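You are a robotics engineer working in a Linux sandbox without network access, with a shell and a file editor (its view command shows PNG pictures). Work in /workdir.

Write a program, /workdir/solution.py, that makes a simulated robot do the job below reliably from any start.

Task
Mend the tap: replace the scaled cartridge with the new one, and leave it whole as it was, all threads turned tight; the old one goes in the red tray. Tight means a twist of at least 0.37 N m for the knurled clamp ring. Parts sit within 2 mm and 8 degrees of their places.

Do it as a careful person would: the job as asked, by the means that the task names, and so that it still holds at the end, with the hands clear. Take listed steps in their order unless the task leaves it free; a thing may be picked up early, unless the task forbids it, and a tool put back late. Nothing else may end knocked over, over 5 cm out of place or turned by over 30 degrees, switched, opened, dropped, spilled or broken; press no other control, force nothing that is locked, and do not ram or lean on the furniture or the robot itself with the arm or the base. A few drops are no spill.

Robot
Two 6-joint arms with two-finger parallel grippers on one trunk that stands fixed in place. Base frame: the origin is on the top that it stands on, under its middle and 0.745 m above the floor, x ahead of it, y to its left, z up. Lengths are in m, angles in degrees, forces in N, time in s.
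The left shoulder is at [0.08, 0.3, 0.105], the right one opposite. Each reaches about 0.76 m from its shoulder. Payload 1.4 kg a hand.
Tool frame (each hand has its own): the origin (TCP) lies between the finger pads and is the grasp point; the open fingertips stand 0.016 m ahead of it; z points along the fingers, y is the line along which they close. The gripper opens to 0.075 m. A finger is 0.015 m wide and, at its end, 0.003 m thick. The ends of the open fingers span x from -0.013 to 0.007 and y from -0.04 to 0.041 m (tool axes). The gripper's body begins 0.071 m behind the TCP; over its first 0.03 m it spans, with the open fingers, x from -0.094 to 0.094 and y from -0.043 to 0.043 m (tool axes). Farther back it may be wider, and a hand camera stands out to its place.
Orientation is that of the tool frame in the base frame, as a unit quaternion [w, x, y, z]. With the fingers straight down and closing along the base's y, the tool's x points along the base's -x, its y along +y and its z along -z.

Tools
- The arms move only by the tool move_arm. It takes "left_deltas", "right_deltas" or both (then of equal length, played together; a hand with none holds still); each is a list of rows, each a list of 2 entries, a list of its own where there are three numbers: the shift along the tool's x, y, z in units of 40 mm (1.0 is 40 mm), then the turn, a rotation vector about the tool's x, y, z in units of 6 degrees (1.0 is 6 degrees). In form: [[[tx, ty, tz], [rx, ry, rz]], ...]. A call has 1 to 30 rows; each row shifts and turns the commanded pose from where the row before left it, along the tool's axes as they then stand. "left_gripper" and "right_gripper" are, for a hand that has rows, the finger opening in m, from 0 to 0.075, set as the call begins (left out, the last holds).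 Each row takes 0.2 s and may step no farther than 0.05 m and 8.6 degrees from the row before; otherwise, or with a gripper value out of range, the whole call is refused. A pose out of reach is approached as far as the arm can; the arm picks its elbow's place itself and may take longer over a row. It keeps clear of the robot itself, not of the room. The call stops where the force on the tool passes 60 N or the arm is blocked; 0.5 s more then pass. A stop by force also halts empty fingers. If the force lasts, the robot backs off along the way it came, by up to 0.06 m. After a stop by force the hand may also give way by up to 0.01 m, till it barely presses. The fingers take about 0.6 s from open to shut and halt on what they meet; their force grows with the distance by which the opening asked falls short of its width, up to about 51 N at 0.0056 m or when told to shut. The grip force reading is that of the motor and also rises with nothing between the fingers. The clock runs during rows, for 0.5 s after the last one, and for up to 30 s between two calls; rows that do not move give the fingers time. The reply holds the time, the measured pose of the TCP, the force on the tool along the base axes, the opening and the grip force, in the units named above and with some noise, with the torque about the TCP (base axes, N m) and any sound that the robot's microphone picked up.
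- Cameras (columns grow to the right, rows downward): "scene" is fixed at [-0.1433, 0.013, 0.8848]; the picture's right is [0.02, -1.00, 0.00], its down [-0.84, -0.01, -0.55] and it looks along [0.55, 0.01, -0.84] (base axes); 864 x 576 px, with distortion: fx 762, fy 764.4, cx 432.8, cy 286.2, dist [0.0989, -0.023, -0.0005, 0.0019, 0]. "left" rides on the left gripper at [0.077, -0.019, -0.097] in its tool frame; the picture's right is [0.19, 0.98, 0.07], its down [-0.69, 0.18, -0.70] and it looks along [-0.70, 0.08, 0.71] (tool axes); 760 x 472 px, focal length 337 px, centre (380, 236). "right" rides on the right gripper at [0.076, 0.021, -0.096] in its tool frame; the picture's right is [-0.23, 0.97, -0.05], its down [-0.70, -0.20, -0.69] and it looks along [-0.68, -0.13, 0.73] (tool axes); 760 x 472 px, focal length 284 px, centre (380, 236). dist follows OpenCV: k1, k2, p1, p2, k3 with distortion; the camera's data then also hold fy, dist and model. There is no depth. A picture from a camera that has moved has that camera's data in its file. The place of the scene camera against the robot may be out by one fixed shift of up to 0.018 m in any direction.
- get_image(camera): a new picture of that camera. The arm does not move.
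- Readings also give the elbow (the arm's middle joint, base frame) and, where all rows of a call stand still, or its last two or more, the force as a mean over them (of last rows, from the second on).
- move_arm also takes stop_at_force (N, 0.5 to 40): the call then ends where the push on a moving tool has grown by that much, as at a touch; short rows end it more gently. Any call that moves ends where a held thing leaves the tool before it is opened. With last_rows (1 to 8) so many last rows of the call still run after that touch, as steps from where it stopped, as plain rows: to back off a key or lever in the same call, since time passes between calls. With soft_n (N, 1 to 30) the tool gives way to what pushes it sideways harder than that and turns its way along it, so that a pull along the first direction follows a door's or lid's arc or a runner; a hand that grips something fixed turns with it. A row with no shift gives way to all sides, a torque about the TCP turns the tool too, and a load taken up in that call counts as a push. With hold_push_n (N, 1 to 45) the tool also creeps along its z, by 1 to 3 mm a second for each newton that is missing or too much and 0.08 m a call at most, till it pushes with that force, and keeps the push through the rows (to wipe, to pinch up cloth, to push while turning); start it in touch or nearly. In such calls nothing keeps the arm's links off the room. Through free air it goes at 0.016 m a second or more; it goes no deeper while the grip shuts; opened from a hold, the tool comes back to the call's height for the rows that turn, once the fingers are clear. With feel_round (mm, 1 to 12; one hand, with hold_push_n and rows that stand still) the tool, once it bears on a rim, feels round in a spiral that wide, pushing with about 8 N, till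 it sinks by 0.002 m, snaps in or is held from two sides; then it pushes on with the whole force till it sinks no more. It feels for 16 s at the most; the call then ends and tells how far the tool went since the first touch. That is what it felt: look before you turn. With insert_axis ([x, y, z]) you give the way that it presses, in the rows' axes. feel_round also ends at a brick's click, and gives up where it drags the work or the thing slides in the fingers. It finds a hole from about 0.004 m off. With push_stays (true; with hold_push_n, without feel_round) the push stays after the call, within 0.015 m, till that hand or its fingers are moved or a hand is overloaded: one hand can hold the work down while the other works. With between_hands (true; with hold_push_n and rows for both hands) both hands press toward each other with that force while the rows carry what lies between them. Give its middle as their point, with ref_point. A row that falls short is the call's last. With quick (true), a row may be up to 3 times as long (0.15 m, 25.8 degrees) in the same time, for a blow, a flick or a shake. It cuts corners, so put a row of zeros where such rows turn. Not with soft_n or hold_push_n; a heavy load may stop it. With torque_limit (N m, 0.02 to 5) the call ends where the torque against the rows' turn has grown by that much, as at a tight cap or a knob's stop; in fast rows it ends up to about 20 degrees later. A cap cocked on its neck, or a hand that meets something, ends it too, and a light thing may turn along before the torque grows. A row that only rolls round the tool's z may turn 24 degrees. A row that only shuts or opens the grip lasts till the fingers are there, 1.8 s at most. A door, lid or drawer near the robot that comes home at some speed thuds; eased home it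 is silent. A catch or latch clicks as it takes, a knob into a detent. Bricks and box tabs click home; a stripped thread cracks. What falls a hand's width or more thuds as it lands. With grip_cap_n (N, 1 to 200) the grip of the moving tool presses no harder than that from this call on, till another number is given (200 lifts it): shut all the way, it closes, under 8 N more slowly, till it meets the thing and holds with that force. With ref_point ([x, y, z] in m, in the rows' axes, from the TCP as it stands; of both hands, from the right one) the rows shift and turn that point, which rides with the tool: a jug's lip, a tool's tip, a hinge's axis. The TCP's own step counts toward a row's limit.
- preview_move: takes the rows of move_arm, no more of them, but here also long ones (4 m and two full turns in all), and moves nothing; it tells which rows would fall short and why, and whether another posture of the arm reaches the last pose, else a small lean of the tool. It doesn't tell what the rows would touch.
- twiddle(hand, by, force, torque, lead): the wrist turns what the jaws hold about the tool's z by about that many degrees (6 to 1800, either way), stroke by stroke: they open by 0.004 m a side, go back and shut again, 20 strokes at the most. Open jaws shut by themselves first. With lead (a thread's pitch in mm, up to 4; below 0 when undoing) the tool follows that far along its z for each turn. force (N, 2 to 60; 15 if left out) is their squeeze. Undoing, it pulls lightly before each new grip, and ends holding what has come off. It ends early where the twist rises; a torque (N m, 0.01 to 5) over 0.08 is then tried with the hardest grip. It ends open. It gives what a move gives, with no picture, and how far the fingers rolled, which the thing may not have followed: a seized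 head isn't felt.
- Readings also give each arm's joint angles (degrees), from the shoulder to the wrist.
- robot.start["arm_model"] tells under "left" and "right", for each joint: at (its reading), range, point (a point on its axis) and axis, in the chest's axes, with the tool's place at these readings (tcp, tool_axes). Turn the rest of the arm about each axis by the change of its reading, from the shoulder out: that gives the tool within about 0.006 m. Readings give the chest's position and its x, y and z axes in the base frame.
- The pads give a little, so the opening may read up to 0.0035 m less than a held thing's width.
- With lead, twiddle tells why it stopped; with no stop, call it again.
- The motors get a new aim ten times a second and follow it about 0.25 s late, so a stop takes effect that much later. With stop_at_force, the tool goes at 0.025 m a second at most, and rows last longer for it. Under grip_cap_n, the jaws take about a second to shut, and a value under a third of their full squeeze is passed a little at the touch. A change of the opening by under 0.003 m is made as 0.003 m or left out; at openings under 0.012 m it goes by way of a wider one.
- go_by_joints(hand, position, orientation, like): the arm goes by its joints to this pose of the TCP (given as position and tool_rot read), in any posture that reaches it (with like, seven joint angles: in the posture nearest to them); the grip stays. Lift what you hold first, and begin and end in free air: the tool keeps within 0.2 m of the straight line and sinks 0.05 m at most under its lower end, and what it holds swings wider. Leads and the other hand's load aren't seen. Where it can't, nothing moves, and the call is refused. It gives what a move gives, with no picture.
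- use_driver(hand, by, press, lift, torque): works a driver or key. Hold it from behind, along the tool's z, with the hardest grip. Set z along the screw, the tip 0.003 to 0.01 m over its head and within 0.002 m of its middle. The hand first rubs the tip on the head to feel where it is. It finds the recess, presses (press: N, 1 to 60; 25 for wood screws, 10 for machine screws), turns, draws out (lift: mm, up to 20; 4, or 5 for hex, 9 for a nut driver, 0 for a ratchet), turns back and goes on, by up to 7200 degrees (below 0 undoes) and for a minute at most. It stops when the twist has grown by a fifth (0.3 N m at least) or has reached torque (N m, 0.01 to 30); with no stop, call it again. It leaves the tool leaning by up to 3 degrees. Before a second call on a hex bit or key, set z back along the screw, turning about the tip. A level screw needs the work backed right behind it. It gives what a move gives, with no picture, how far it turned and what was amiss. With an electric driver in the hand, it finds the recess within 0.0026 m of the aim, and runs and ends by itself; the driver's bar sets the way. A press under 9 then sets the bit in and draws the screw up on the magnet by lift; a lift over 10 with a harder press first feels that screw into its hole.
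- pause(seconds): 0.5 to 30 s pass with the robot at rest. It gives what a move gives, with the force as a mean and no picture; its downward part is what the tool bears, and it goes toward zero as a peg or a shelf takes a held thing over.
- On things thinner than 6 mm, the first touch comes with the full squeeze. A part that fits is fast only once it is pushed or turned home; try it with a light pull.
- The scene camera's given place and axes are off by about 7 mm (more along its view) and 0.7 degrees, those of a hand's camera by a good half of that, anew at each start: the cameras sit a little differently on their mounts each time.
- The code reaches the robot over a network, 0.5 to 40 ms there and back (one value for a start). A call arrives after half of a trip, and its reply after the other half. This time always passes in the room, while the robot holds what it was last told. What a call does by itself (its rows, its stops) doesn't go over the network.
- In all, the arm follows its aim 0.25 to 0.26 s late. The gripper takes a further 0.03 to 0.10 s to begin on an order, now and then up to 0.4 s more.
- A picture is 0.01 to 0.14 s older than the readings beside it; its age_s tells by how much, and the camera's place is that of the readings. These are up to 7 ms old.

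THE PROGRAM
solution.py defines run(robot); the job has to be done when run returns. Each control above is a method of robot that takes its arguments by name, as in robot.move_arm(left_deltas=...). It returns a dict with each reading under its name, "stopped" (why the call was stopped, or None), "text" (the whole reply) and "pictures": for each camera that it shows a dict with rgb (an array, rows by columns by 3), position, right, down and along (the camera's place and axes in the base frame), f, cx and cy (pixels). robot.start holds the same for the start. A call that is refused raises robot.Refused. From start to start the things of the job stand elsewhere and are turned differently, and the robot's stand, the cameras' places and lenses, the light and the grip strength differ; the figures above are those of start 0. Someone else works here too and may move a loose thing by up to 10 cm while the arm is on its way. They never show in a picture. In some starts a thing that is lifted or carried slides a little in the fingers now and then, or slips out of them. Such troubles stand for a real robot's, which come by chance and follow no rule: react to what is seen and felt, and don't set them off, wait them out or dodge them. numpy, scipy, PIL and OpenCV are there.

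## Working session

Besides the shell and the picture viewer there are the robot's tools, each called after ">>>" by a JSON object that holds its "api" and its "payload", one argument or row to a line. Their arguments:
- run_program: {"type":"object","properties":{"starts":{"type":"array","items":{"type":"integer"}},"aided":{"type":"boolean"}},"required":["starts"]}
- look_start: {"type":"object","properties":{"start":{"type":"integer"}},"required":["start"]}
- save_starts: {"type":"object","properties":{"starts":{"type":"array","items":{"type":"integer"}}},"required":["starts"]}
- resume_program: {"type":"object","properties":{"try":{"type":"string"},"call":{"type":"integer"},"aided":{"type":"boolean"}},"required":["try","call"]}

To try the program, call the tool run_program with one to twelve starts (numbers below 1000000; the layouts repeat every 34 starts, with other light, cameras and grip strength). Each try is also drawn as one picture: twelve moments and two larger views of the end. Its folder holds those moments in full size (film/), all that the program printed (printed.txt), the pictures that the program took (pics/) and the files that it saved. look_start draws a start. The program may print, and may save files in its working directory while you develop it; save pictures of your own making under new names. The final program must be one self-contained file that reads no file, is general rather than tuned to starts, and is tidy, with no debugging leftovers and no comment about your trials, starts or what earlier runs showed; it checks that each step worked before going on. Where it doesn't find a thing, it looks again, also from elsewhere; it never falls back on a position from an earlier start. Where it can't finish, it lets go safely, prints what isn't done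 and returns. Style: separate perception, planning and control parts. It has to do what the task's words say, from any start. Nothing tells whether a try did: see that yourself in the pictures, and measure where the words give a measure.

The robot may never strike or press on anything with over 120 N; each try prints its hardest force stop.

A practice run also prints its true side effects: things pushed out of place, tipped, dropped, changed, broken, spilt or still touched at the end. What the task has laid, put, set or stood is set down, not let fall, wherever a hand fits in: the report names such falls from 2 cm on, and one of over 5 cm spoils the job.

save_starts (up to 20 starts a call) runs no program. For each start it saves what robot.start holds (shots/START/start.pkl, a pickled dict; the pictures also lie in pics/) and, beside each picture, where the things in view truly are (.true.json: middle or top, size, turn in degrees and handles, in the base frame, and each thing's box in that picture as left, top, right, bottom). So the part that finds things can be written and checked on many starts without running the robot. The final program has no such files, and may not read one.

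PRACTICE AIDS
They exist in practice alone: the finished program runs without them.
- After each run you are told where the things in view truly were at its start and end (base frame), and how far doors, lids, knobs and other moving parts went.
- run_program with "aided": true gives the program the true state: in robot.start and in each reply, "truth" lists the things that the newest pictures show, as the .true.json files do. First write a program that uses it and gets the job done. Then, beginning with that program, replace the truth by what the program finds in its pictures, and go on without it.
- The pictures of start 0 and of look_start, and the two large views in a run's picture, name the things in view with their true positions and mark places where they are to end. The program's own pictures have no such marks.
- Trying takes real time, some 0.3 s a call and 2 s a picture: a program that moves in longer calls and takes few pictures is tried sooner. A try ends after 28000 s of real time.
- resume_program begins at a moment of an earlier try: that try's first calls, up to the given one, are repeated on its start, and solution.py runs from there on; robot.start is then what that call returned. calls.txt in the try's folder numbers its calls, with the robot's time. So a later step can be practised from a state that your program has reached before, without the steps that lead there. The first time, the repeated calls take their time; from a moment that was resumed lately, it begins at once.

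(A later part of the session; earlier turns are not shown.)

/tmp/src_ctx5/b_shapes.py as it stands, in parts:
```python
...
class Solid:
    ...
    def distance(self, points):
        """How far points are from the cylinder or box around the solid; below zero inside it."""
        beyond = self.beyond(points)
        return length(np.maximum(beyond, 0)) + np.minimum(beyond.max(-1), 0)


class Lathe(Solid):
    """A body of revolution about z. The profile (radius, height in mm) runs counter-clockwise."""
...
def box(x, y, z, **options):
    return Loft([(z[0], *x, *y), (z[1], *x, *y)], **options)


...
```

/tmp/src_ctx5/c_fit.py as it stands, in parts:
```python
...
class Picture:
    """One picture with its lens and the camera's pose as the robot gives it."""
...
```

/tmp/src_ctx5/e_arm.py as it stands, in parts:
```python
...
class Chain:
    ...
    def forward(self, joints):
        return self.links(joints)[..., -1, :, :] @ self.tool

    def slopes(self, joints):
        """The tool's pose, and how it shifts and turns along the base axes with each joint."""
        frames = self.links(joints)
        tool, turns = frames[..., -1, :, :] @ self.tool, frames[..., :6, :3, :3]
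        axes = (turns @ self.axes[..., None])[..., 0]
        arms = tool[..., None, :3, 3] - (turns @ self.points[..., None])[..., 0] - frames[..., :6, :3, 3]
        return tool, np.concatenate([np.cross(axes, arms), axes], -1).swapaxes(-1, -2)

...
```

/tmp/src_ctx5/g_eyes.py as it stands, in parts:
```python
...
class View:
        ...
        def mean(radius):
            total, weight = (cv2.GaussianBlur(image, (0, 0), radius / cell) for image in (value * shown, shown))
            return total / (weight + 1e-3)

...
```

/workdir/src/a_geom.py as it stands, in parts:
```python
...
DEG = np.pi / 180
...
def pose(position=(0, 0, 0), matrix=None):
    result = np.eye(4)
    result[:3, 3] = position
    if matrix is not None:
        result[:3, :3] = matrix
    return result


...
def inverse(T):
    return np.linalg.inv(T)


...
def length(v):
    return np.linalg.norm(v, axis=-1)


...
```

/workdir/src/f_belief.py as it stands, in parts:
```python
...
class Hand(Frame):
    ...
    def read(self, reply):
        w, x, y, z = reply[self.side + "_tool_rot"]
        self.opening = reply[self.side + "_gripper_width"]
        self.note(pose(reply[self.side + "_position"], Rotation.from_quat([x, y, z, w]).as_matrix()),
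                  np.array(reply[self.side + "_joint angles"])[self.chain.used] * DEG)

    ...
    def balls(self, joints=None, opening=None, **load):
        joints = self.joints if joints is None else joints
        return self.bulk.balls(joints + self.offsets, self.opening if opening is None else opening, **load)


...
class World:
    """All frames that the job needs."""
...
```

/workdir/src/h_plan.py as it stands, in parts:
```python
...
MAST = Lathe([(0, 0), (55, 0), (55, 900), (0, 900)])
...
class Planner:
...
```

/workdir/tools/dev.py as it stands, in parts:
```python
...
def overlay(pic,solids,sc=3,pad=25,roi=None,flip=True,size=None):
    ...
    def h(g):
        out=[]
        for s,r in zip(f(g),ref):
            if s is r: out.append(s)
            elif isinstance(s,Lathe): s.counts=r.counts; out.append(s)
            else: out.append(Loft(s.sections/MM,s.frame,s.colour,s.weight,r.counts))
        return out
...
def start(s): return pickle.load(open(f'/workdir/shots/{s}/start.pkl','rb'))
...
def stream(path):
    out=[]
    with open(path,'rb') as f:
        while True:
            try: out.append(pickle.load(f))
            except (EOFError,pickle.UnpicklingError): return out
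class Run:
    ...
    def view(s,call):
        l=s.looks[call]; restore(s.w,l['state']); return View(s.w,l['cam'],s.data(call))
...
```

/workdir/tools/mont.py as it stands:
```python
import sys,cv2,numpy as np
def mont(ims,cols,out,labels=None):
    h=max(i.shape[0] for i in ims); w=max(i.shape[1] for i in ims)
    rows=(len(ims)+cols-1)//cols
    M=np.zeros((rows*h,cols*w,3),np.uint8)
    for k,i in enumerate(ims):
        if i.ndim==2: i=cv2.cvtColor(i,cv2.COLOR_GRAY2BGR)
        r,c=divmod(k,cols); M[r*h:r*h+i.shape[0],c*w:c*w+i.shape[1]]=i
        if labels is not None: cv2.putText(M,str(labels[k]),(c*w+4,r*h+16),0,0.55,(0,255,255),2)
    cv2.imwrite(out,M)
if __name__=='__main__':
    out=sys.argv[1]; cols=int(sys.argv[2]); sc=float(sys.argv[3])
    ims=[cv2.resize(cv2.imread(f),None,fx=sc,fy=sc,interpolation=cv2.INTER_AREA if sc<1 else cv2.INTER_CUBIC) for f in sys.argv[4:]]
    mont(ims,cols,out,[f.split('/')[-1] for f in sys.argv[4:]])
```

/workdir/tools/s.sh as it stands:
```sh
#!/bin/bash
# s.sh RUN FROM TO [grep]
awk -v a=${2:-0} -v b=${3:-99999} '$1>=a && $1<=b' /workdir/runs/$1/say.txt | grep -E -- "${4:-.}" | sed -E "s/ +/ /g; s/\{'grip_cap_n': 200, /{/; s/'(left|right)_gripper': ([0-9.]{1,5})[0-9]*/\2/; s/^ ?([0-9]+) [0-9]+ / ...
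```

>>> {"api": "run_program", "payload": {
  "starts": [1,3,6,7],
  "aided": true
}}

```text
start 1: the program ran to its end; ended at 326 s after 236 calls; force stops 0; side effects: none; picture: runs/023_start1/film.png
truly, at the start (base frame, m): spare basin mixer middle [0.229, 0.077, 0.053], turned -103.0 degrees; new cartridge middle [0.17, 0.27, 0.031], turned 84.0 degrees; dome cover middle [0.26, 0.07, 0.113], turned -103.0 degrees; mixer lever middle [0.228, 0.078, 0.15], turned -103.0 degrees; lever plug middle [0.26, 0.07, 0.16], turned -103.0 degrees; mixer leaflet middle [0.527, 0.263, 0.125], turned -92.0 degrees; grey spares tray middle [0.267, 0.294, -0.001], turned -94.0 degrees; orange t-shirt middle [0.524, -0.137, 0.015], its own corners (two of the hem, then the upper outer ends) [[0.573, -0.112, -0.004], [0.52, -0.143, -0.006], [0.489, -0.077, -0.006], [0.572, -0.25, -0.006]], the middle of its top edge [0.48, -0.174, -0.005], 22% lying open; red tray middle [0.276, -0.106, 0.007], turned -90.0 degrees
truly, at the end (base frame, m): spare basin mixer middle [0.229, 0.078, 0.053], turned -103.0 degrees; knurled clamp ring middle [0.08, 0.142, 0.001], turned -88.0 degrees; scaled cartridge middle [0.274, -0.104, 0.031], turned -160.0 degrees; red tray top [0.276, -0.106, -0.003], turned -90.0 degrees; grey spares tray middle [0.267, 0.294, -0.001], turned -94.0 degrees; mixer leaflet middle [0.527, 0.263, 0.125], turned -92.0 degrees; red tray middle [0.276, -0.106, 0.007], turned -90.0 degrees; orange t-shirt middle [0.524, -0.137, 0.015], its own corners (two of the hem, then the upper outer ends) [[0.573, -0.112, -0.004], [0.52, -0.143, -0.006], [0.489, -0.077, -0.006], [0.572, -0.25, -0.006]], the middle of its top edge [0.48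, -0.174, -0.005], 22% lying open
Trouble: a pose was out of reach
Trouble: a pose was out of reach
Trouble: a pose was out of reach
Trouble: a pose was out of reach
Trouble: a pose was out of reach
Stopped: a pose was out of reach
Not done: screw the clamp ring tight; put on the dome; put on the lever

start 3: the program ran to its end; ended at 613 s after 454 calls; force stops 0; side effects: none; picture: runs/023_start3/film.png
truly, at the start (base frame, m): spare basin mixer middle [0.36, 0.126, 0.053], turned -84.0 degrees; new cartridge middle [0.24, 0.309, 0.031], turned -108.0 degrees; dome cover middle [0.392, 0.129, 0.114], turned -84.0 degrees; mixer lever middle [0.359, 0.126, 0.15], turned -84.0 degrees; lever plug middle [0.392, 0.129, 0.16], turned -84.0 degrees; red tray top [0.342, -0.089, -0.003], turned -94.0 degrees; grey spares tray middle [0.301, 0.375, -0.001], turned -87.0 degrees; mixer leaflet middle [0.589, 0.242, 0.126], turned -90.0 degrees; red tray middle [0.342, -0.089, 0.007], turned -94.0 degrees; orange t-shirt middle [0.559, -0.079, 0.015], its own corners (two of the hem, then the upper outer ends) [[0.61, -0.057, -0.004], [0.555, -0.085, -0.005], [0.528, -0.016, -0.006], [0.6, -0.195, -0.005]], the middle of its top edge [0.513, -0.113, -0.005], 22% lying open
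truly, at the end (base frame, m): spare basin mixer middle [0.358, 0.128, 0.053], turned -87.0 degrees; dome cover middle [0.39, 0.129, 0.115], turned -87.0 degrees; mixer lever middle [0.356, 0.128, 0.15], turned -88.0 degrees; lever plug middle [0.39, 0.129, 0.16], turned -88.0 degrees; scaled cartridge middle [0.336, -0.115, 0.031], turned -138.0 degrees; red tray top [0.342, -0.11, -0.003], turned -103.0 degrees; grey spares tray middle [0.301, 0.375, -0.001], turned -87.0 degrees; mixer leaflet middle [0.589, 0.242, 0.126], turned -90.0 degrees; red tray middle [0.342, -0.11, 0.007], turned -103.0 degrees; orange t-shirt middle [0.559, -0.079, 0.016], its own corners (two of the hem, then the upper outer ends) [[0.61, -0.057, -0.004], [0.555, -0.085, -0.005], [0.528, -0.016, -0.006], [0.6, -0.195, -0.005]], the middle of its top edge [0.513, -0.113, -0.005], 22% lying open
Trouble: a pose is out of reach
Trouble: stopped in row 1 (right hand): the arm was blocked (hand on something outside); the commanded pose is now the measured one
The tap is mended.

start 6: the program ran to its end; ended at 1035 s after 633 calls; force stops 0; side effects: none; picture: runs/023_start6/film.png
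truly, at the start (base frame, m): spare basin mixer middle [0.179, 0.116, 0.057], turned -76.0 degrees; new cartridge middle [0.247, 0.303, 0.035], turned 134.0 degrees; dome cover middle [0.21, 0.124, 0.117], turned -76.0 degrees; mixer lever middle [0.178, 0.116, 0.154], turned -76.0 degrees; lever plug middle [0.21, 0.124, 0.163], turned -76.0 degrees; red tray top [0.296, -0.058, 0.001], turned -101.0 degrees; grey spares tray middle [0.31, 0.339, 0.003], turned -88.0 degrees; mixer leaflet middle [0.556, 0.257, 0.129], turned -94.0 degrees; orange t-shirt middle [0.522, -0.073, 0.018], its own corners (two of the hem, then the upper outer ends) [[0.573, -0.051, 0.0], [0.518, -0.079, -0.002], [0.491, -0.011, -0.002], [0.563, -0.189, -0.002]], the middle of its top edge [0.476, -0.107, -0.002], 22% lying open; red tray middle [0.296, -0.058, 0.011], turned -101.0 degrees
truly, at the end (base frame, m): spare basin mixer middle [0.148, 0.149, 0.057], turned -89.0 degrees; new cartridge middle [0.179, 0.15, 0.117], turned -89.0 degrees; knurled clamp ring middle [0.18, 0.15, 0.115], turned 169.0 degrees; dome cover middle [0.349, 0.168, 0.013], turned -60.0 degrees; mixer lever middle [0.344, 0.311, 0.017], turned -23.0 degrees; lever plug middle [0.357, 0.342, 0.027], turned -23.0 degrees; red tray middle [0.3, -0.053, 0.011], turned -104.0 degrees; grey spares tray middle [0.31, 0.339, 0.003], turned -88.0 degrees; mixer leaflet middle [0.556, 0.257, 0.129], turned -94.0 degrees; orange t-shirt middle [0.522, -0.073, 0.018], its own corners (two of the hem, then the upper outer ends) [[0.573, -0.051, 0.0], [0.518, -0.079, -0.002], [0.491, -0.011, -0.002], [0.563, -0.189, -0.002]], the middle of its top edge [0.476, -0.107, -0.002], 22% lying open
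Trouble: stopped in row 1 (right hand): the arm was blocked (hand on something outside); the commanded pose is now the measured one
Trouble: stopped in row 6 (right hand): the arm was blocked (hand on something outside); the commanded pose is now the measured one
Trouble: stopped in row 6 (right hand): the arm was blocked (hand on something outside); the commanded pose is now the measured one
Trouble: stopped in row 7 (right hand): the arm was blocked (hand on something outside); the commanded pose is now the measured one
Trouble: stopped in row 1 (right hand): the arm was blocked (hand on something outside); the commanded pose is now the measured one
Stopped: stopped in row 1 (right hand): the arm was blocked (hand on something outside); the commanded pose is now the measured one
Not done: screw the clamp ring tight; put on the dome; put on the lever

start 7: the program ran to its end; ended at 586 s after 420 calls; force stops 0; side effects: none; picture: runs/023_start7/film.png
truly, at the start (base frame, m): spare basin mixer middle [0.332, 0.11, 0.051], turned -99.0 degrees; new cartridge middle [0.264, 0.315, 0.029], turned 122.0 degrees; dome cover middle [0.364, 0.105, 0.112], turned -99.0 degrees; mixer lever middle [0.331, 0.11, 0.148], turned -99.0 degrees; lever plug middle [0.364, 0.105, 0.158], turned -99.0 degrees; red tray top [0.388, -0.069, -0.005], turned -76.0 degrees; grey spares tray middle [0.351, 0.36, -0.003], turned -92.0 degrees; mixer leaflet middle [0.608, 0.337, 0.124], turned -93.0 degrees; red tray middle [0.388, -0.069, 0.005], turned -76.0 degrees; orange t-shirt middle [0.579, -0.089, 0.013], its own corners (two of the hem, then the upper outer ends) [[0.631, -0.069, -0.006], [0.575, -0.095, -0.007], [0.551, -0.025, -0.008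], [0.615, -0.207, -0.007]], the middle of its top edge [0.531, -0.121, -0.007], 22% lying open
truly, at the end (base frame, m): spare basin mixer middle [0.328, 0.126, 0.051], turned -113.0 degrees; dome cover middle [0.357, 0.114, 0.112], turned -113.0 degrees; mixer lever middle [0.327, 0.127, 0.148], turned -114.0 degrees; lever plug middle [0.357, 0.114, 0.158], turned -114.0 degrees; scaled cartridge middle [0.388, -0.071, 0.029], turned -140.0 degrees; red tray top [0.391, -0.072, -0.005], turned -76.0 degrees; grey spares tray middle [0.351, 0.36, -0.003], turned -92.0 degrees; mixer leaflet middle [0.608, 0.337, 0.124], turned -93.0 degrees; red tray middle [0.391, -0.072, 0.005], turned -76.0 degrees
The tap is mended.
```

```bash
cd /workdir; for s in 1 3 6 7; do echo == $s; W=200 tools/s.sh 023_start$s 0 9999 '!!|##' | grep -v "torque against\|heard" | head -14; done
```

```text
== 1
212 !! TROUBLE Stopped a pose was out of reach
217 !! TROUBLE Stopped a pose was out of reach
222 !! TROUBLE Stopped a pose was out of reach
227 !! TROUBLE Stopped a pose was out of reach
232 !! TROUBLE Stopped a pose was out of reach
== 3
138 !! TROUBLE Trouble a pose is out of reach
258 l 21 {'torque_limit': 0.2} [391.7 133.5 123.1] w48.9 g20 F [1 0 2] Tz-0.31 !! stopped in row 18 (left hand): the torque grew by the amount asked; the commanded pose is now the measured one ## stop
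300 r 1 [398.1 74.0 21.5] w0.0 g42 F [-2 -1 23] Tz-0.41 ## the right forearm leant on something, up to 6 N
301 l 10 [388.2 132.5 181.8] w55.5 g55 F [3 -2 2] Tz0.03 ## the right forearm leant on something, up to 4 N
320 l 4 [384.6 137.3 139.9] w55.5 g55 F [-3 1 3] Tz0.07 ## the right forearm leant on something, up to 5 N
322 l 4 [385.6 130.3 128.9] w55.5 g55 F [-1 2 -1] Tz0.00 ## the right forearm leant on something, up to 4 N
323 l 4 [385.8 130.5 119.7] w55.5 g55 F [-4 2 2] Tz-0.02 ## the right forearm leant on something, up to 4 N
328 l 3 [386.8 130.8 119.6] w55.5 g55 F [-2 1 1] Tz-0.02 ## the right forearm leant on something, up to 5 N
329 l 1 {0.075} [386.6 131.1 119.1] w74.5 g0 F [1 -0 1] Tz0.01 ## the right forearm leant on something, up to 5 N
330 l 3 [386.2 131.3 140.2] w74.5 g0 F [-1 1 -2] Tz0.03 ## the right forearm leant on something, up to 4 N
334 l 12 {0.075} [344.3 387.4 64.8] w74.5 g0 F [3 -0 0] Tz-0.06 ## the right forearm leant on something, up to 4 N
341 r 2 [393.1 72.8 21.6] w0.0 g42 F [0 -2 22] Tz-0.20 ## the right forearm leant on something, up to 12 N
342 l 11 [385.3 132.2 179.3] w37.3 g55 F [2 -2 2] Tz0.03 ## the right forearm leant on something, up to 11 N
345 l 1 [384.4 131.7 172.0] w37.3 g55 F [2 -1 1] Tz0.01 ## the right forearm leant on something, up to 6 N
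== 6
289 l 22 {'torque_limit': 0.2} [208.8 131.5 128.8] w49.8 g18 F [-0 -1 -1] Tz-0.12 !! stopped in row 9 (left hand): the torque grew by the amount asked; the commanded pose is now the measured one ## st
310 r 2 [221.5 78.8 32.8] w0.0 g38 F [-2 -4 20] Tz-0.59 ## the right wrist leant on something, up to 16 N
311 l 1 {0.069} [208.0 131.2 127.8] w68.8 g0 F [-0 -1 0] Tz-0.02 ## the right wrist leant on something, up to 13 N
312 l 13 [206.1 128.5 128.6] w68.8 g0 F [-1 2 -3] Tz0.06 ## the right wrist leant on something, up to 11 N
314 l 1 [206.2 129.5 128.5] w68.8 g0 F [1 -0 0] Tz-0.01 ## the right wrist leant on something, up to 8 N
315 l 1 {'grip_cap_n': 22, 0.0} [206.3 129.8 128.8] w49.5 g17 F [0 0 1] Tz-0.01 ## the right wrist leant on something, up to 8 N
316 l 22 {'torque_limit': 0.2} [208.0 129.9 128.7] w49.0 g17 F [2 1 0] Tz-0.23 !! stopped in row 4 (left hand): the torque grew by the amount asked; the commanded pose is now the measured one ## the r
320 r 7 [222.2 80.1 35.8] w0.0 g39 F [-3 -2 18] Tz-0.35 ## the right wrist leant on something, up to 16 N
321 l 10 [209.4 131.6 127.5] w69.0 g0 F [1 -1 1] Tz0.02 ## the right wrist leant on something, up to 13 N
323 l 3 [210.8 132.0 127.5] w69.0 g0 F [1 -2 1] Tz0.03 ## the right wrist leant on something, up to 13 N
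324 l 1 {0.0} [210.8 132.2 127.4] w49.3 g58 F [-1 -1 0] Tz0.02 ## the right wrist leant on something, up to 13 N
325 r 2 [223.0 79.8 35.4] w0.0 g39 F [-5 -1 22] Tz-0.54 ## the right wrist leant on something, up to 15 N
326 l 1 [210.2 132.0 127.3] w49.3 g58 F [0 -1 1] Tz0.16 ## the right wrist leant on something, up to 10 N
327 r 1 [227.4 82.4 38.7] w0.0 g38 F [-1 -0 0] Tz0.01 !! stopped in row 1 (right hand): the arm was blocked (hand on something outside); the commanded pose is now the measured one ## the right wrist l
== 7
295 l 19 {'torque_limit': 0.2} [365.0 104.7 121.4] w49.3 g17 F [-2 0 1] Tz-0.08 !! stopped in row 11 (left hand): the torque grew by the amount asked; the commanded pose is now the measured one ## sto
```

View /workdir/runs/023_start3/film.png

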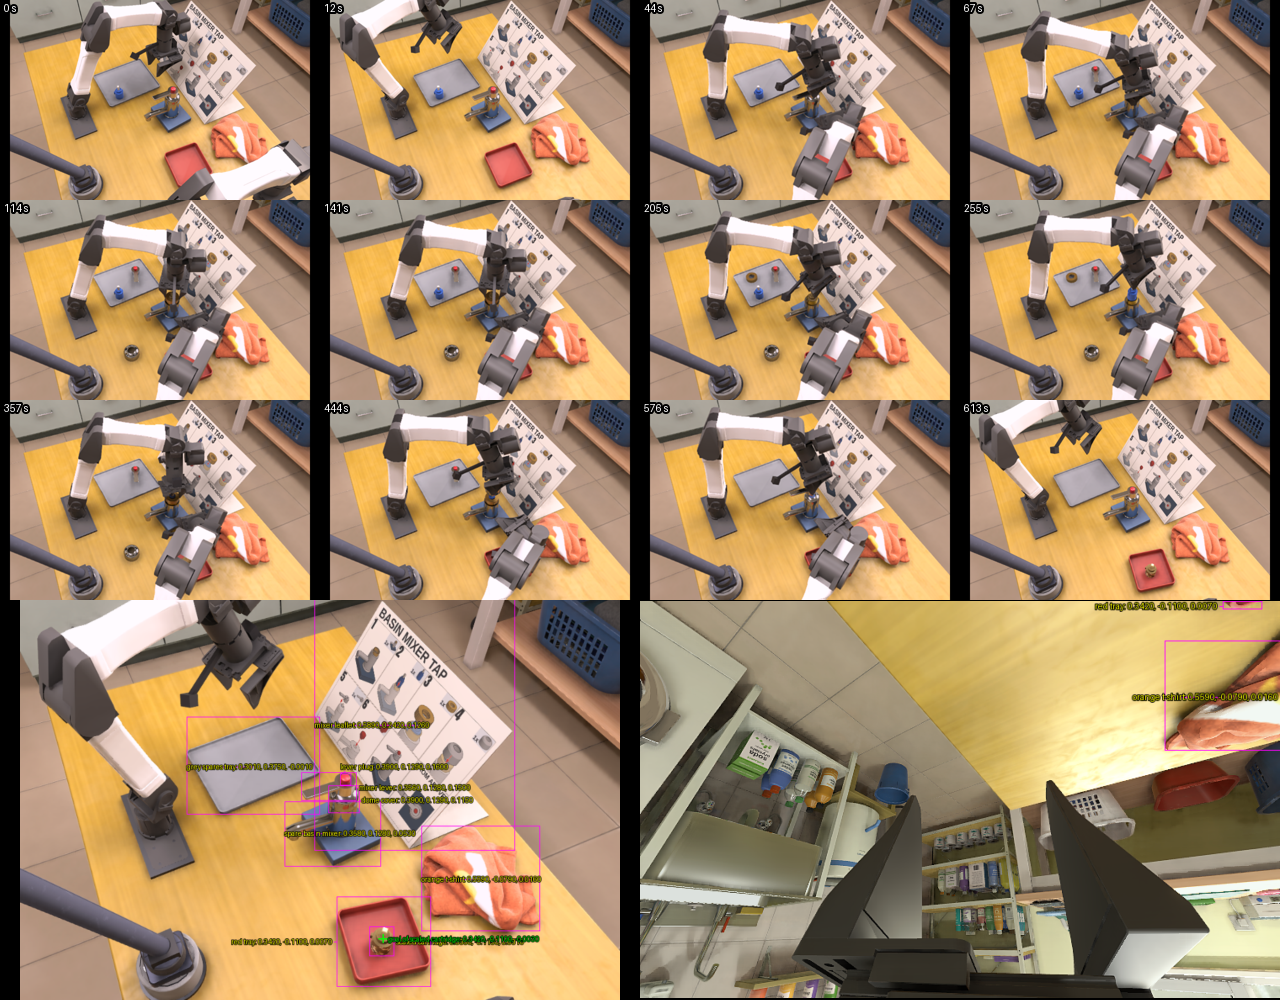

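```bash
cd /workdir && W=150 tools/s.sh 023_start3 256 302 | cut -c1-150; echo; W=400 tools/s.sh 023_start1 205 213
```

```text
256 see l tap 0.57/0.57 n572 d[-0.7 0.7 -0.2 0.1 0.1 0.1] err[8 2 0 1]
256 see l clamp ring 0.69/0.69 n153 d[0.1 -0.3 -0.1 -0.2 -0.2 -0.0] ontap[0.0 -0.1 -0.4 -0.2 -0.2 0.0] TRUE[0 0 1 0 0 156]
257 l 1 {'grip_cap_n': 22, 0.0} [391.8 127.5 124.4] w49.2 g22 F [-1 0 0] Tz-0.04 
258 l 21 {'torque_limit': 0.2} [391.7 133.5 123.1] w48.9 g20 F [1 0 2] Tz-0.31 !! stopped in row 18 (left hand): the torque grew by the amount asked; 
259 . go_b l 0 [391.7 133.4 122.9] w48.9 g20 F [-0 0 1] Tz0.05 
260 . go_b r 0 [394.7 82.6 26.6] w0.0 g43 F [0 0 -0] Tz0.00 
260 bear miss [-1.8 -1.0 -0.7 -0.3 0.2 37.8] 
261 l 1 {0.069} [391.7 133.4 123.0] w68.9 g0 F [0 -0 -1] Tz0.00 
262 r 9 [393.0 81.3 19.2] w0.0 g42 F [1 -2 19] Tz-0.10 
262 bear [0 0 -24] miss [-1.3 -0.8 -7.5 3.6 -1.2 2.5] 
262 >grip_ring 0.9891 0.384 0
263 l 7 [387.4 129.9 122.0] w68.9 g0 F [4 -1 2] Tz-0.04 
264 see l tap 0.55/0.55 n607 d[-0.1 -0.6 1.0 0 -0.1 0.0] err[7 2 1 1]
264 see l clamp ring 0.69/0.69 n151 d[0.2 0.4 -0.7 -0.1 0 0.0] ontap[0.0 0 -0.3 -0.1 0 -0.0] TRUE[0 0 0 0 0 37]
265 l 1 [388.1 131.4 123.3] w68.9 g0 F [-5 2 -2] Tz0.08 
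266 l 1 [389.5 130.1 123.9] w68.9 g0 F [-1 -1 2] Tz-0.04 
267 l 1 {0.0} [389.9 130.7 123.9] w48.8 g55 F [-1 -1 0] Tz0.02 
267 >twist_ring 0.9891 0.384 0 -1 0.62
268 r 2 [394.8 80.1 17.8] w0.0 g42 F [0 2 17] Tz-0.10 
268 bear [3 -0 -24] miss [1.9 -1.0 -1.4 4.6 -2.1 2.4] 
269 l 2 [389.1 130.2 123.7] w48.8 g55 F [3 0 0] Tz0.06 
269 bear miss [-0.7 -0.8 -0.1 0 -0.1 1.5] 
270 r 2 [397.6 79.4 17.5] w0.0 g42 F [-1 3 17] Tz-0.15 
270 bear [4 -0 -24] miss [2.5 -0.8 -0.5 4.5 -3.3 2.4] 
271 l 1 [389.0 130.1 123.6] w48.8 g55 F [0 0 -1] Tz0.28 
271 bear miss [-0.8 -1.0 -0.2 0 -0.2 2.6] 
272 r 3 [399.0 78.7 16.8] w0.0 g42 F [-1 5 17] Tz-0.08 
272 bear [7 -1 -24] miss [1.4 -0.5 -0.3 3.9 -3.8 2.3] 
273 l 1 [388.6 130.0 123.7] w48.8 g54 F [4 -1 1] Tz0.43 
273 bear miss [-1.2 -1.2 0 0 -0.1 3.3] 
274 r 2 [400.1 78.7 16.7] w0.0 g42 F [-3 7 19] Tz-0.12 
274 bear [9 -1 -24] miss [1.1 -0.1 0.1 3.2 -4.1 1.6] 
275 l 1 [388.2 130.1 123.5] w48.8 g55 F [6 -0 3] Tz0.52 
275 bear miss [-1.6 -1.3 -0.2 0.1 -0.1 3.8] 
276 r 2 [402.6 76.4 17.1] w0.0 g42 F [-4 5 21] Tz-0.08 
276 bear [11 -1 -24] miss [2.4 -2.3 0.5 2.3 -2.1 0.8] 
277 l 1 [387.9 130.3 123.3] w48.8 g55 F [4 0 2] Tz0.51 
277 bear miss [-2.0 -1.2 -0.4 0 0.1 4.1] 
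278 r 1 [403.7 75.6 17.5] w0.0 g42 F [-4 5 22] Tz-0.12 
278 bear [11 -1 -24] miss [1.2 -0.8 0.2 1.0 0.6 0.1] 
279 l 1 [387.5 130.7 123.0] w48.8 g55 F [2 1 0] Tz0.57 
279 bear miss [-2.5 -0.9 -0.7 0.1 0.2 4.6] 
280 r 1 [404.3 75.1 18.1] w0.0 g42 F [-8 6 24] Tz-0.63 
280 bear [11 -1 -24] miss [0.6 -0.5 0.7 0.9 0.4 -0.1] 
281 l 1 [387.0 130.7 123.4] w48.8 g55 F [8 -1 4] Tz0.50 
281 bear miss [-3.0 -1.0 -0.3 0 0.0 4.2] 
282 r 1 [404.4 74.7 19.2] w0.0 g42 F [-5 4 25] Tz-0.06 
282 bear [10 -1 -24] miss [0.1 -0.4 1.1 0.9 0.3 -0.1] 
283 l 1 [386.8 130.3 123.4] w48.8 g55 F [5 -1 3] Tz0.50 
283 bear miss [-3.2 -1.5 -0.2 0 0.2 3.9] 
284 r 1 [405.3 74.1 20.7] w0.0 g42 F [-8 4 25] Tz-0.77 
284 bear [10 -1 -24] miss [0.8 -0.6 1.5 1.0 0.4 -0.3] 
285 l 1 [386.1 130.6 123.1] w48.8 g55 F [1 -2 4] Tz0.72 
285 bear miss [-4.0 -1.3 -0.5 0 0.3 4.2] 
286 l 2 [387.9 130.5 123.7] w48.8 g55 F [-2 2 1] Tz-0.03 
287 r 4 [401.7 73.7 20.4] w0.0 g42 F [1 -0 26] Tz0.06 
287 bear [0 0 -24] miss [-3.6 -0.4 -0.5 0.9 0.1 0.2] 
288 l 1 {0.069} [387.4 129.8 123.8] w68.8 g0 F [-0 0 -0] Tz-0.05 
289 l 3 [386.7 130.4 143.5] w68.8 g0 F [-2 2 -3] Tz-0.03 
290 l 4 {0.075} [366.8 143.8 168.7] w74.8 g0 F [0 0 -1] Tz-0.01 
291 see l tap 0.53/0.59 n700 d[-0.8 -2.1 0 0 -0.2 -3.3] err[7 2 0 1]
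291 see l clamp ring 0.75/0.75 n157 d[0.1 0.2 -0.1 -0.1 0.1 -0.0] ontap[0.0 0 -0.4 -0.1 0 0.0] TRUE[1 0 0 0 0 30]
292 see r tap 0.38/0.38 n631 d[-0.6 1.8 -1.9 -0.2 0.1 -0.9] err[7 3 -0 0]
292 see r clamp ring 0.65/0.66 n94 d[0.3 -0.5 -0.4 0.2 0.1 0.0] ontap[0.1 0 -0.7 -0.1 0.1 0.0] TRUE[1 0 0 0 0 30]
292 >confirm_seated clamp ring
292 >attempt put_on dome
292 >put_on dome
292 >fetch dome
292 >pick_up dome _ choose_grip
292 >grasp left dome choose_grip
293 l 8 {0.075} [167.3 65.3 60.3] w74.8 g0 F [1 0 1] Tz-0.02 
294 see l dome 0.79/0.79 n171 d[0.6 1.9 2.4 0.3 -0.3 0.1] err[4 -1 0 0]
295 l 4 {0.075} [180.7 42.8 33.9] w74.8 g0 F [-1 2 0] Tz-0.01 
296 see l dome 0.66/0.66 n172 d[-0.3 0.9 0.9 0.2 -0.1 0.1] err[5 -1 1 0]
297 l 3 [182.3 42.2 17.5] w74.8 g0 F [1 0 0] Tz0.03 
297 >close_on left dome
298 l 1 {0.0} [181.5 42.5 16.4] w55.5 g55 F [0 -1 0] Tz-0.04 
299 l 3 [181.4 42.9 40.5] w55.5 g55 F [-1 0 -2] Tz-0.03 
299 >hold_tap
300 r 1 [398.1 74.0 21.5] w0.0 g42 F [-2 -1 23] Tz-0.41 ## the right forearm leant on something, up to 6 N
300 bear [0 0 -24] miss [-3.1 -0.2 0.7 1.7 -3.1 0.3] 
300 >line_up dome 0
301 l 10 [388.2 132.5 181.8] w55.5 g55 F [3 -2 2] Tz0.03 ## the right forearm leant on something, up to 4 N
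302 see l tap 0.62/0.62 n627 d[1.0 -0.1 0.1 0 -0.2 0.8] err[6 3 -0 0]
302 see l dome 0.57/0.57 n166 d[0.2 0.3 0.5 -0.2 0 -0.0] held[3.7 -0.1 20.9 0.1 22.2 0.0] ontap[-0.3 1.2 63.7 -0.1 0.6 -0.0] TRUE[1 2 63 0 0 0]

205 see l tap 0.64/0.64 n633 d[0.6 1.0 -1.0 0.1 -0.1 -0.3] err[6 -6 1 -1]
205 see l new cartridge 0.61/0.60 n258 d[-0.9 -0.8 0.6 0.2 -0.6 0.5] ontap[-0.7 0 -0.7 0.1 -1.1 0.2] TRUE[0 1 0 0 0 0]
206 see r tap 0.49/0.49 n528 d[0.1 -0.1 -0.1 0 0 -0.1] err[5 -6 1 -1]
206 see r new cartridge None n0 d[0.0 0 0.0 0 0 -0.0] ontap[-0.7 0 -0.7 0.1 -1.1 0.2] TRUE[0 1 0 0 0 0]
206 >confirm_seated new cartridge
206 >attempt put_on clamp ring
206 >put_on clamp ring
206 >fetch clamp ring
206 >pick_up clamp ring _ choose_grip
206 >grasp left clamp ring choose_grip
207 l 11 {0.075} [101.2 147.9 59.4] w75.0 g0 F [-0 -2 1] Tz0.02 
208 see l clamp ring 0.62/0.62 n202 d[-1.7 -0.4 0.8 0 0.2 0.3] err[4 -4 0 0]
209 l 1 [102.9 148.8 60.8] w75.0 g0 F [0 -2 0] Tz0.01 
210 l 4 {0.074} [96.9 146.3 45.9] w75.0 g0 F [1 0 0] Tz-0.03 
211 . go_b l 0 [96.8 146.5 45.7] w75.0 g0 F [-0 -1 1] Tz0.00 
212 . go_b r 0 [269.3 32.1 30.3] w0.0 g37 F [-0 -1 -0] Tz0.00 
212 !! TROUBLE Stopped a pose was out of reach
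212 >recover _
212 >get_clear
212 >put_on clamp ring
212 >fetch clamp ring
212 >pick_up clamp ring _ choose_grip
212 >grasp left clamp ring choose_grip
213 l 1 {0.075} [107.1 150.8 58.7] w75.0 g0 F [-1 1 -2] Tz0.06 
```

```bash
cd /workdir && W=130 tools/s.sh 023_start7 294 345 | grep -v bear
```

```text
294 l 1 {'grip_cap_n': 22, 0.0} [365.0 102.8 121.8] w49.7 g20 F [-1 -1 0] Tz-0.02 
295 l 19 {'torque_limit': 0.2} [365.0 104.7 121.4] w49.3 g17 F [-2 0 1] Tz-0.08 !! stopped in row 11 (left hand): the torque grew 
296 . go_b l 0 [364.9 104.4 121.4] w49.3 g20 F [0 -1 -0] Tz0.02 
297 . go_b r 0 [345.8 69.7 14.6] w0.0 g40 F [-1 -0 1] Tz0.04 
298 l 1 {0.069} [365.2 104.9 121.4] w69.1 g0 F [0 1 0] Tz-0.01 
299 r 10 [344.2 67.2 6.9] w0.0 g40 F [-0 -2 17] Tz0.02 
299 >grip_ring 1.026 0.2793 0
300 l 2 [364.7 105.7 121.8] w69.1 g0 F [1 -1 0] Tz0.03 
301 see l tap 0.58/0.58 n556 d[-1.2 1.1 0 0.1 0.2 -0.1] err[3 1 2 1]
301 see l clamp ring 0.63/0.63 n156 d[-0.1 -0.3 0 -0.1 -0.1 -0.0] ontap[0.0 -0.1 -0.3 -0.1 -0.1 0.0] TRUE[0 -1 0 0 0 175]
302 l 1 {0.0} [364.7 106.6 121.5] w49.0 g53 F [-1 -1 -0] Tz0.03 
302 >twist_ring 1.026 0.2793 0 -1 0.62
303 r 2 [346.0 64.7 4.6] w0.0 g39 F [-1 -1 16] Tz-0.13 
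304 l 1 [364.6 107.1 121.4] w49.0 g52 F [-1 -1 -1] Tz0.11 
305 r 2 [345.7 63.7 5.4] w0.0 g40 F [-4 6 23] Tz-0.77 
306 l 1 [363.6 105.9 121.5] w49.0 g52 F [4 -2 0] Tz0.08 
307 r 2 [343.4 64.7 10.7] w0.0 g40 F [-4 5 22] Tz-0.64 
308 l 1 [363.8 106.3 121.1] w49.0 g52 F [-2 0 0] Tz0.13 
309 r 2 [340.7 65.2 16.0] w0.0 g40 F [-3 6 21] Tz-0.80 
310 l 1 [364.3 107.2 121.3] w49.0 g52 F [4 -1 1] Tz0.24 
311 r 2 [336.7 63.7 19.0] w0.0 g40 F [-4 8 20] Tz-0.66 
312 l 1 [363.5 107.7 121.3] w49.0 g52 F [-1 -2 0] Tz0.28 
313 r 2 [332.3 63.2 20.5] w0.0 g40 F [-4 9 18] Tz-0.41 
314 l 1 [363.5 107.7 121.4] w49.0 g52 F [2 -2 1] Tz0.36 
315 r 2 [326.1 62.5 14.3] w0.0 g40 F [-4 10 31] Tz-0.72 
316 l 1 [363.0 108.3 121.0] w49.0 g52 F [0 -3 1] Tz0.41 
317 r 2 [322.4 62.7 12.3] w0.0 g39 F [-4 13 31] Tz-0.90 
318 l 1 [362.5 108.5 121.0] w49.0 g52 F [0 -2 1] Tz0.36 
319 r 2 [318.4 62.8 9.3] w0.0 g40 F [-4 11 33] Tz-0.85 
320 l 1 [362.9 108.5 121.3] w49.0 g52 F [3 -4 2] Tz0.44 
321 r 2 [318.4 62.7 9.2] w0.0 g40 F [-2 12 31] Tz-0.82 
322 l 1 [360.7 110.2 121.0] w49.0 g52 F [-2 -2 -0] Tz0.35 
323 r 1 [318.1 62.7 9.2] w0.0 g40 F [-3 10 32] Tz-0.76 
324 l 1 [360.7 109.9 121.1] w49.0 g52 F [-1 -2 1] Tz0.40 
325 r 1 [318.4 62.5 9.1] w0.0 g39 F [-4 12 32] Tz-1.25 
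326 l 1 [360.3 111.3 121.4] w49.0 g52 F [-1 -2 -1] Tz0.44 
327 r 1 [318.6 62.3 9.2] w0.0 g40 F [-4 11 32] Tz-0.88 
328 l 1 [359.5 112.1 121.1] w49.0 g52 F [-4 -1 -0] Tz0.36 
329 r 1 [318.3 62.4 9.2] w0.0 g40 F [-3 10 32] Tz-0.74 
330 l 1 [359.9 111.9 121.4] w49.0 g52 F [1 -2 2] Tz0.44 
331 r 1 [318.7 62.3 9.3] w0.0 g40 F [-4 11 32] Tz-0.81 
332 l 1 [358.9 112.9 121.1] w49.0 g52 F [0 -2 2] Tz0.46 
333 r 1 [318.8 62.1 9.2] w0.0 g41 F [-5 12 31] Tz-0.94 
334 l 1 [358.5 113.5 121.2] w49.0 g52 F [0 -2 1] Tz0.42 
335 r 1 [318.7 62.1 9.3] w0.0 g40 F [-5 10 32] Tz-0.78 
336 l 1 [358.2 114.2 121.3] w49.0 g52 F [-2 -2 0] Tz0.43 
337 r 1 [318.8 61.9 9.4] w0.0 g40 F [-1 12 29] Tz-0.67 
338 l 1 [357.6 115.1 121.0] w49.0 g52 F [0 -1 0] Tz0.41 
339 r 1 [318.8 61.9 9.3] w0.0 g40 F [-3 10 33] Tz-0.77 
340 l 1 [357.5 115.4 121.3] w49.0 g52 F [1 -3 2] Tz0.53 
341 l 1 [358.0 115.0 121.3] w49.0 g52 F [-3 0 0] Tz0.05 
342 r 3 [316.5 62.5 9.4] w0.0 g41 F [5 4 32] Tz0.22 
343 l 1 {0.069} [358.1 114.9 121.5] w69.1 g0 F [1 -1 2] Tz-0.02 
344 l 3 [356.9 114.5 144.4] w69.1 g0 F [-2 1 -1] Tz0.01 
345 l 3 {0.075} [351.9 128.6 166.4] w74.9 g0 F [3 -2 1] Tz0.01 
```

```bash
cd /workdir && export OMP_NUM_THREADS=1 OPENBLAS_NUM_THREADS=1 && sed -n '/^class Run/,$p' tools/dev.py && cat > /tmp/k.py <<'EOF'
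exec(open('/workdir/tools/dev.py').read())
np.set_printoptions(linewidth=200,precision=2,suppress=True)
for side in ('right','left'):
  A=[];B=[]
  for s in (1,3,6,7):
    W=World(start(s)); h=W.right if side=='right' else W.left
    for m in stream('runs/023_start%d/moves.pkl'%s):
        if m['side']!=side or 'bear' not in m['by'] or 'wind' in m['by']: continue
        lead=m['aims'][-1]-m['q']
        tau=-np.r_[m['F'],m['T']]@h.chain.slopes(m['q'])[1]
        if length(np.array(m['F']))>8: A.append(lead);B.append(tau)
  A=np.array(A);B=np.array(B)
  print(side,len(A)); print('K',(A*B).sum(0)/(A*A).sum(0),'lead rms',np.sqrt((A**2).mean(0))/DEG); K=(A*B).sum(0)/(A*A).sum(0); print('res',(B-A*K).std(0))
  for a,b in list(zip(A,B))[:6]: print(a/DEG,b,b/a)
EOF
python3 /tmp/k.py
```

```text
class Run:
    def __init__(s,name):
        L=stream(f'/workdir/runs/{name}/looks.pkl'); s.start=L[0]; s.looks={l['call']:l for l in L[1:]}; s.w=World(s.start); s.name=name
    def data(s,call):
        l=s.looks[call]; return dict(l['pic'],rgb=cv2.imdecode(l['pic']['png'],1))
    def view(s,call):
        l=s.looks[call]; restore(s.w,l['state']); return View(s.w,l['cam'],s.data(call))
    def show(s,call,follow=(),size=520,things=None,hand=True,roi=None,raw=False):
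        v=s.view(call); w=s.w
        for n in follow: v.follow(getattr(w,n))
        fb=inverse(v.camera.place); th=[getattr(w,n) for n in things] if things else [t for t in w.things if w.known(t)]
        so=[(x,fb@t.place) for t in th for x in t.model.solids]
        if roi is None and things:
            px=Outline(v.picture,so).pixels
            if len(px): c=(px.min(0)+px.max(0))/2; h=(px.max(0)-px.min(0)).max()/2+30; roi=[int(x) for x in (*np.maximum(c-h,0),*np.minimum(c+h,[v.picture.width,v.picture.height]))]
        if hand and v.camera.parent: so+=[(x,fb@v.camera.parent.place) for x in hand_solids(v.camera.parent.opening,1.0)]
        if roi is None: roi=(0,0,v.picture.width,v.picture.height)
        if raw: so=[(so[0][0],shift(z=-1))]
        return overlay(v.picture,so,roi=roi,size=size,flip=v.camera.parent is not None)
def moves_of(name,skip=('plug',)):
    r=Run(name); last={}
    for c,l in r.looks.items():
        for t in l['truth'] or []:
            if 'centre' in t and not any(k in t['name'] for k in skip):
                p=np.array(t['centre']); n=t['name']
                if n in last and length(p-last[n][1])>0.004 and p[2]<0.06 and last[n][1][2]<0.06 or (n in last and 'leaflet' in n and length(p-last[n][1])>0.004): print(name,last[n][0],'->',c,n,np.round((p-last[n][1])*1000))
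                last[n]=(c,p)
right 82
K [70.76 74.38 76.99 12.59 11.23 10.77] lead rms [1.55 6.42 3.7  9.44 6.25 5.15]
res [0.52 1.06 0.6  0.9  0.21 0.22]
[ 0.56  4.78  3.41  7.48  7.94 -3.42] [ 1.2   6.04  4.81  1.4   1.58 -0.65] [123.13  72.42  80.83  10.76  11.42  10.89]
[ 1.08  5.    3.25  7.67  8.78 -3.63] [ 1.84  6.39  4.28  1.2   1.76 -0.62] [97.56 73.21 75.49  8.93 11.49  9.8 ]
[ 1.25  4.61  3.31  8.    9.16 -3.85] [ 1.66  6.07  4.42  1.34  1.73 -0.71] [76.   75.5  76.4   9.6  10.85 10.62]
[ 0.94  4.56  3.08  8.67  8.82 -4.26] [ 1.05  6.31  4.67  1.51  1.91 -0.83] [64.54 79.31 86.96  9.96 12.38 11.21]
[ 0.68  5.04  2.87  5.47  9.1  -3.42] [ 1.24  5.92  4.55  1.    1.7  -0.63] [104.    67.3   90.76  10.49  10.7   10.55]
[ 0.87  6.85  3.85  8.6   8.75 -3.54] [ 1.1   9.4   5.24  1.28  2.14 -0.56] [72.75 78.67 77.94  8.5  14.02  9.04]
left 86
K [ 7.07 79.15 77.98 10.78 12.29  5.34] lead rms [0.28 3.5  3.02 1.7  0.48 0.45]
res [0.36 0.71 0.85 0.56 0.13 0.09]
[-0.28 -1.21 -1.93 -0.21 -0.29 -0.38] [ 0.04 -2.58 -3.04 -0.57 -0.07  0.02] [ -8.89 122.25  90.52 154.98  14.64  -2.74]
[-0.26 -1.93 -2.42 -0.61 -0.19 -0.38] [ 0.18 -2.86 -3.31 -0.58  0.05  0.01] [-39.58  84.77  78.27  54.91 -15.56  -0.95]
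[-0.22 -2.87 -2.65 -0.74 -0.13 -0.45] [ 0.43 -3.7  -2.94  0.32 -0.14 -0.01] [-113.46   73.88   63.47  -24.44   58.19    1.48]
[-0.21 -3.07 -3.83 -0.95 -0.08 -0.34] [ 0.39 -5.49 -6.54 -1.57 -0.06  0.04] [-105.02  102.57   98.01   94.62   41.81   -7.49]
[-0.11 -0.48 -1.84  1.16 -0.09 -0.54] [-0.01 -0.98 -2.05 -0.3   0.02  0.05] [  6.2  117.18  63.83 -14.86 -12.06  -5.04]
[-0.77  0.91  1.21 -2.68 -0.12 -0.63] [ 0.09  1.75  2.28 -0.54 -0.01  0.03] [ -7.04 110.06 107.94  11.63   4.37  -2.47]
```

```bash
cd /workdir && export OMP_NUM_THREADS=1 OPENBLAS_NUM_THREADS=1; grep -n "^ *210\b" runs/023_start1/calls.txt | cut -c1-600; cat > /tmp/k.py <<'EOF'
exec(open('/workdir/tools/dev.py').read())
np.set_printoptions(linewidth=200,precision=1,suppress=True)
r=Run('023_start1'); r.view(208); W=r.w; P=Planner(W); h=W.left
print(h.chain.low/DEG,h.chain.high/DEG)
for m in stream('runs/023_start1/moves.pkl'):
    if m['side']=='left' and (207<=m['call']<=217 or length(h.chain.forward(m['q'])[:3,3]-[.097,.146,.02])<.04) and m['call']<220:
        q=m['aims'][-1]; mid,rad=h.bulk.balls(q,0.075); t=len(h.bulk.trunk); wr=h.bulk.first_of_hand-2
        d=length(mid[:t,None]-mid[None,wr:])-rad[:t,None]-rad[wr:]; i=np.unravel_index(d.argmin(),d.shape)
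        dm=MAST.distance(mid)-rad
        print(m['call'],q/DEG,m['q']/DEG,'self %.0f'%(d.min()*1000),i,'mast %.0f'%(dm.min()*1000),dm.argmin()-wr)
EOF
python3 /tmp/k.py
```

```text
210:210 298.3 s move_arm
[-148.  -88.    2.  -88.    2. -118.] [173. 118. 175.  88. 178. 118.]
115 [ 81.4 -24.3 146.9  47.3 101.1  37.2] [ 81.7 -24.1 147.3  47.1 101.   37.7] self 40 (np.int64(2), np.int64(4)) mast 31 0
116 [ 81.2 -22.8 148.6  44.1 101.1  36.8] [ 81.9 -23.7 147.4  46.7 101.3  37.4] self 42 (np.int64(2), np.int64(4)) mast 31 0
117 [ 81.7 -23.6 146.8  47.1 101.3  37. ] [ 82.  -23.6 147.2  47.  101.3  37.5] self 40 (np.int64(2), np.int64(4)) mast 30 0
118 [ 81.7 -23.6 146.8  47.1 101.3  37. ] [ 82.1 -23.2 146.9  47.1 101.3  37.6] self 40 (np.int64(2), np.int64(4)) mast 30 0
119 [ 81.8 -25.2 141.9  53.6 101.4  37. ] [ 82.2 -24.3 142.2  53.1 101.3  37.7] self 42 (np.int64(2), np.int64(4)) mast 28 0
207 [ 75.8 -24.1 137.9  66.7  76.9 -88.3] [ 76.3 -24.1 137.1  67.3  76.5 -87.3] self 34 (np.int64(2), np.int64(9)) mast 47 16
209 [ 75.1 -24.8 137.8  67.   77.4 -88.4] [ 76.  -24.6 137.1  67.6  76.8 -87.3] self 34 (np.int64(2), np.int64(9)) mast 49 16
212 [ 80.9 -22.5 143.7  58.1  77.7 -82.3] [ 78.7 -24.3 140.4  63.   77.2 -84.7] self 33 (np.int64(2), np.int64(9)) mast 34 0
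213 [ 75.1 -24.7 137.4  67.4  77.5 -88.4] [ 74.8 -24.7 137.6  67.4  77.3 -88.7] self 34 (np.int64(2), np.int64(9)) mast 49 16
217 [ 80.9 -22.5 143.6  58.1  77.7 -82.2] [ 77.8 -24.  140.5  63.1  77.5 -85.6] self 33 (np.int64(2), np.int64(9)) mast 34 0
218 [ 75.2 -24.7 137.3  67.5  77.3 -88.3] [ 75.4 -24.7 137.8  67.2  77.4 -88.1] self 34 (np.int64(2), np.int64(9)) mast 49 16
```

```bash
cd /workdir && export OMP_NUM_THREADS=1 OPENBLAS_NUM_THREADS=1 && sed -n '/^def overlay/,/^def [a-z]/p;/^def mont/,/^def [a-z]/p' tools/dev.py | head -30; cat > /tmp/k.py <<'EOF'
exec(open('/workdir/tools/dev.py').read())
ims=[]
for s in (3,1,8,12,17,22):
    S=start(s); W=World(S); p=Picture(S['pictures']['scene']); fb=inverse(p.given)
    so=[(box((-36,36),(-100,100),(0,20)),fb@pose(h.chain.foot)) for h in W.hands]+[(Lathe([(0,0),(55,0),(55,50),(0,50)]),fb)]
    ims.append(overlay(p,so,roi=(0,176,864,576),size=640,flip=False))
print(W.left.chain.foot)
mont(ims,2,'/tmp/m.png') if 0 else cv2.imwrite('/tmp/m.png',np.vstack([np.hstack(ims[i:i+2]) for i in (0,2,4)]))
EOF
python3 /tmp/k.py
```

```text
def overlay(pic,solids,sc=3,pad=25,roi=None,flip=True,size=None):
    o=Outline(pic,solids)
    if roi is None:
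        px=o.pixels if len(o.pixels) else np.array([[0,0],[pic.width,pic.height]])
        x0,y0=np.maximum(px.min(0)-pad,0).astype(int); x1,y1=np.minimum(px.max(0)+pad,[pic.width,pic.height]).astype(int)
    else: x0,y0,x1,y1=roi
    if size: sc=size/max(x1-x0,y1-y0)
    im=cv2.resize(pic.rgb[y0:y1,x0:x1,::-1].astype(np.uint8),None,fx=sc,fy=sc,interpolation=cv2.INTER_CUBIC)
    for p,r in zip(o.pixels,o.rim):
        q=((p-[x0,y0]+0.5)*sc-0.5)*16
        cv2.circle(im,(int(q[0]),int(q[1])),14,(0,255,0) if r else (255,0,255),-1,cv2.LINE_AA,4)
    return np.ascontiguousarray(im[::-1,::-1]) if flip else im
def q2T(p,q): return pose(p,Rotation.from_quat([q[1],q[2],q[3],q[0]]).as_matrix())
[0.06 0.3  0.  ]
```

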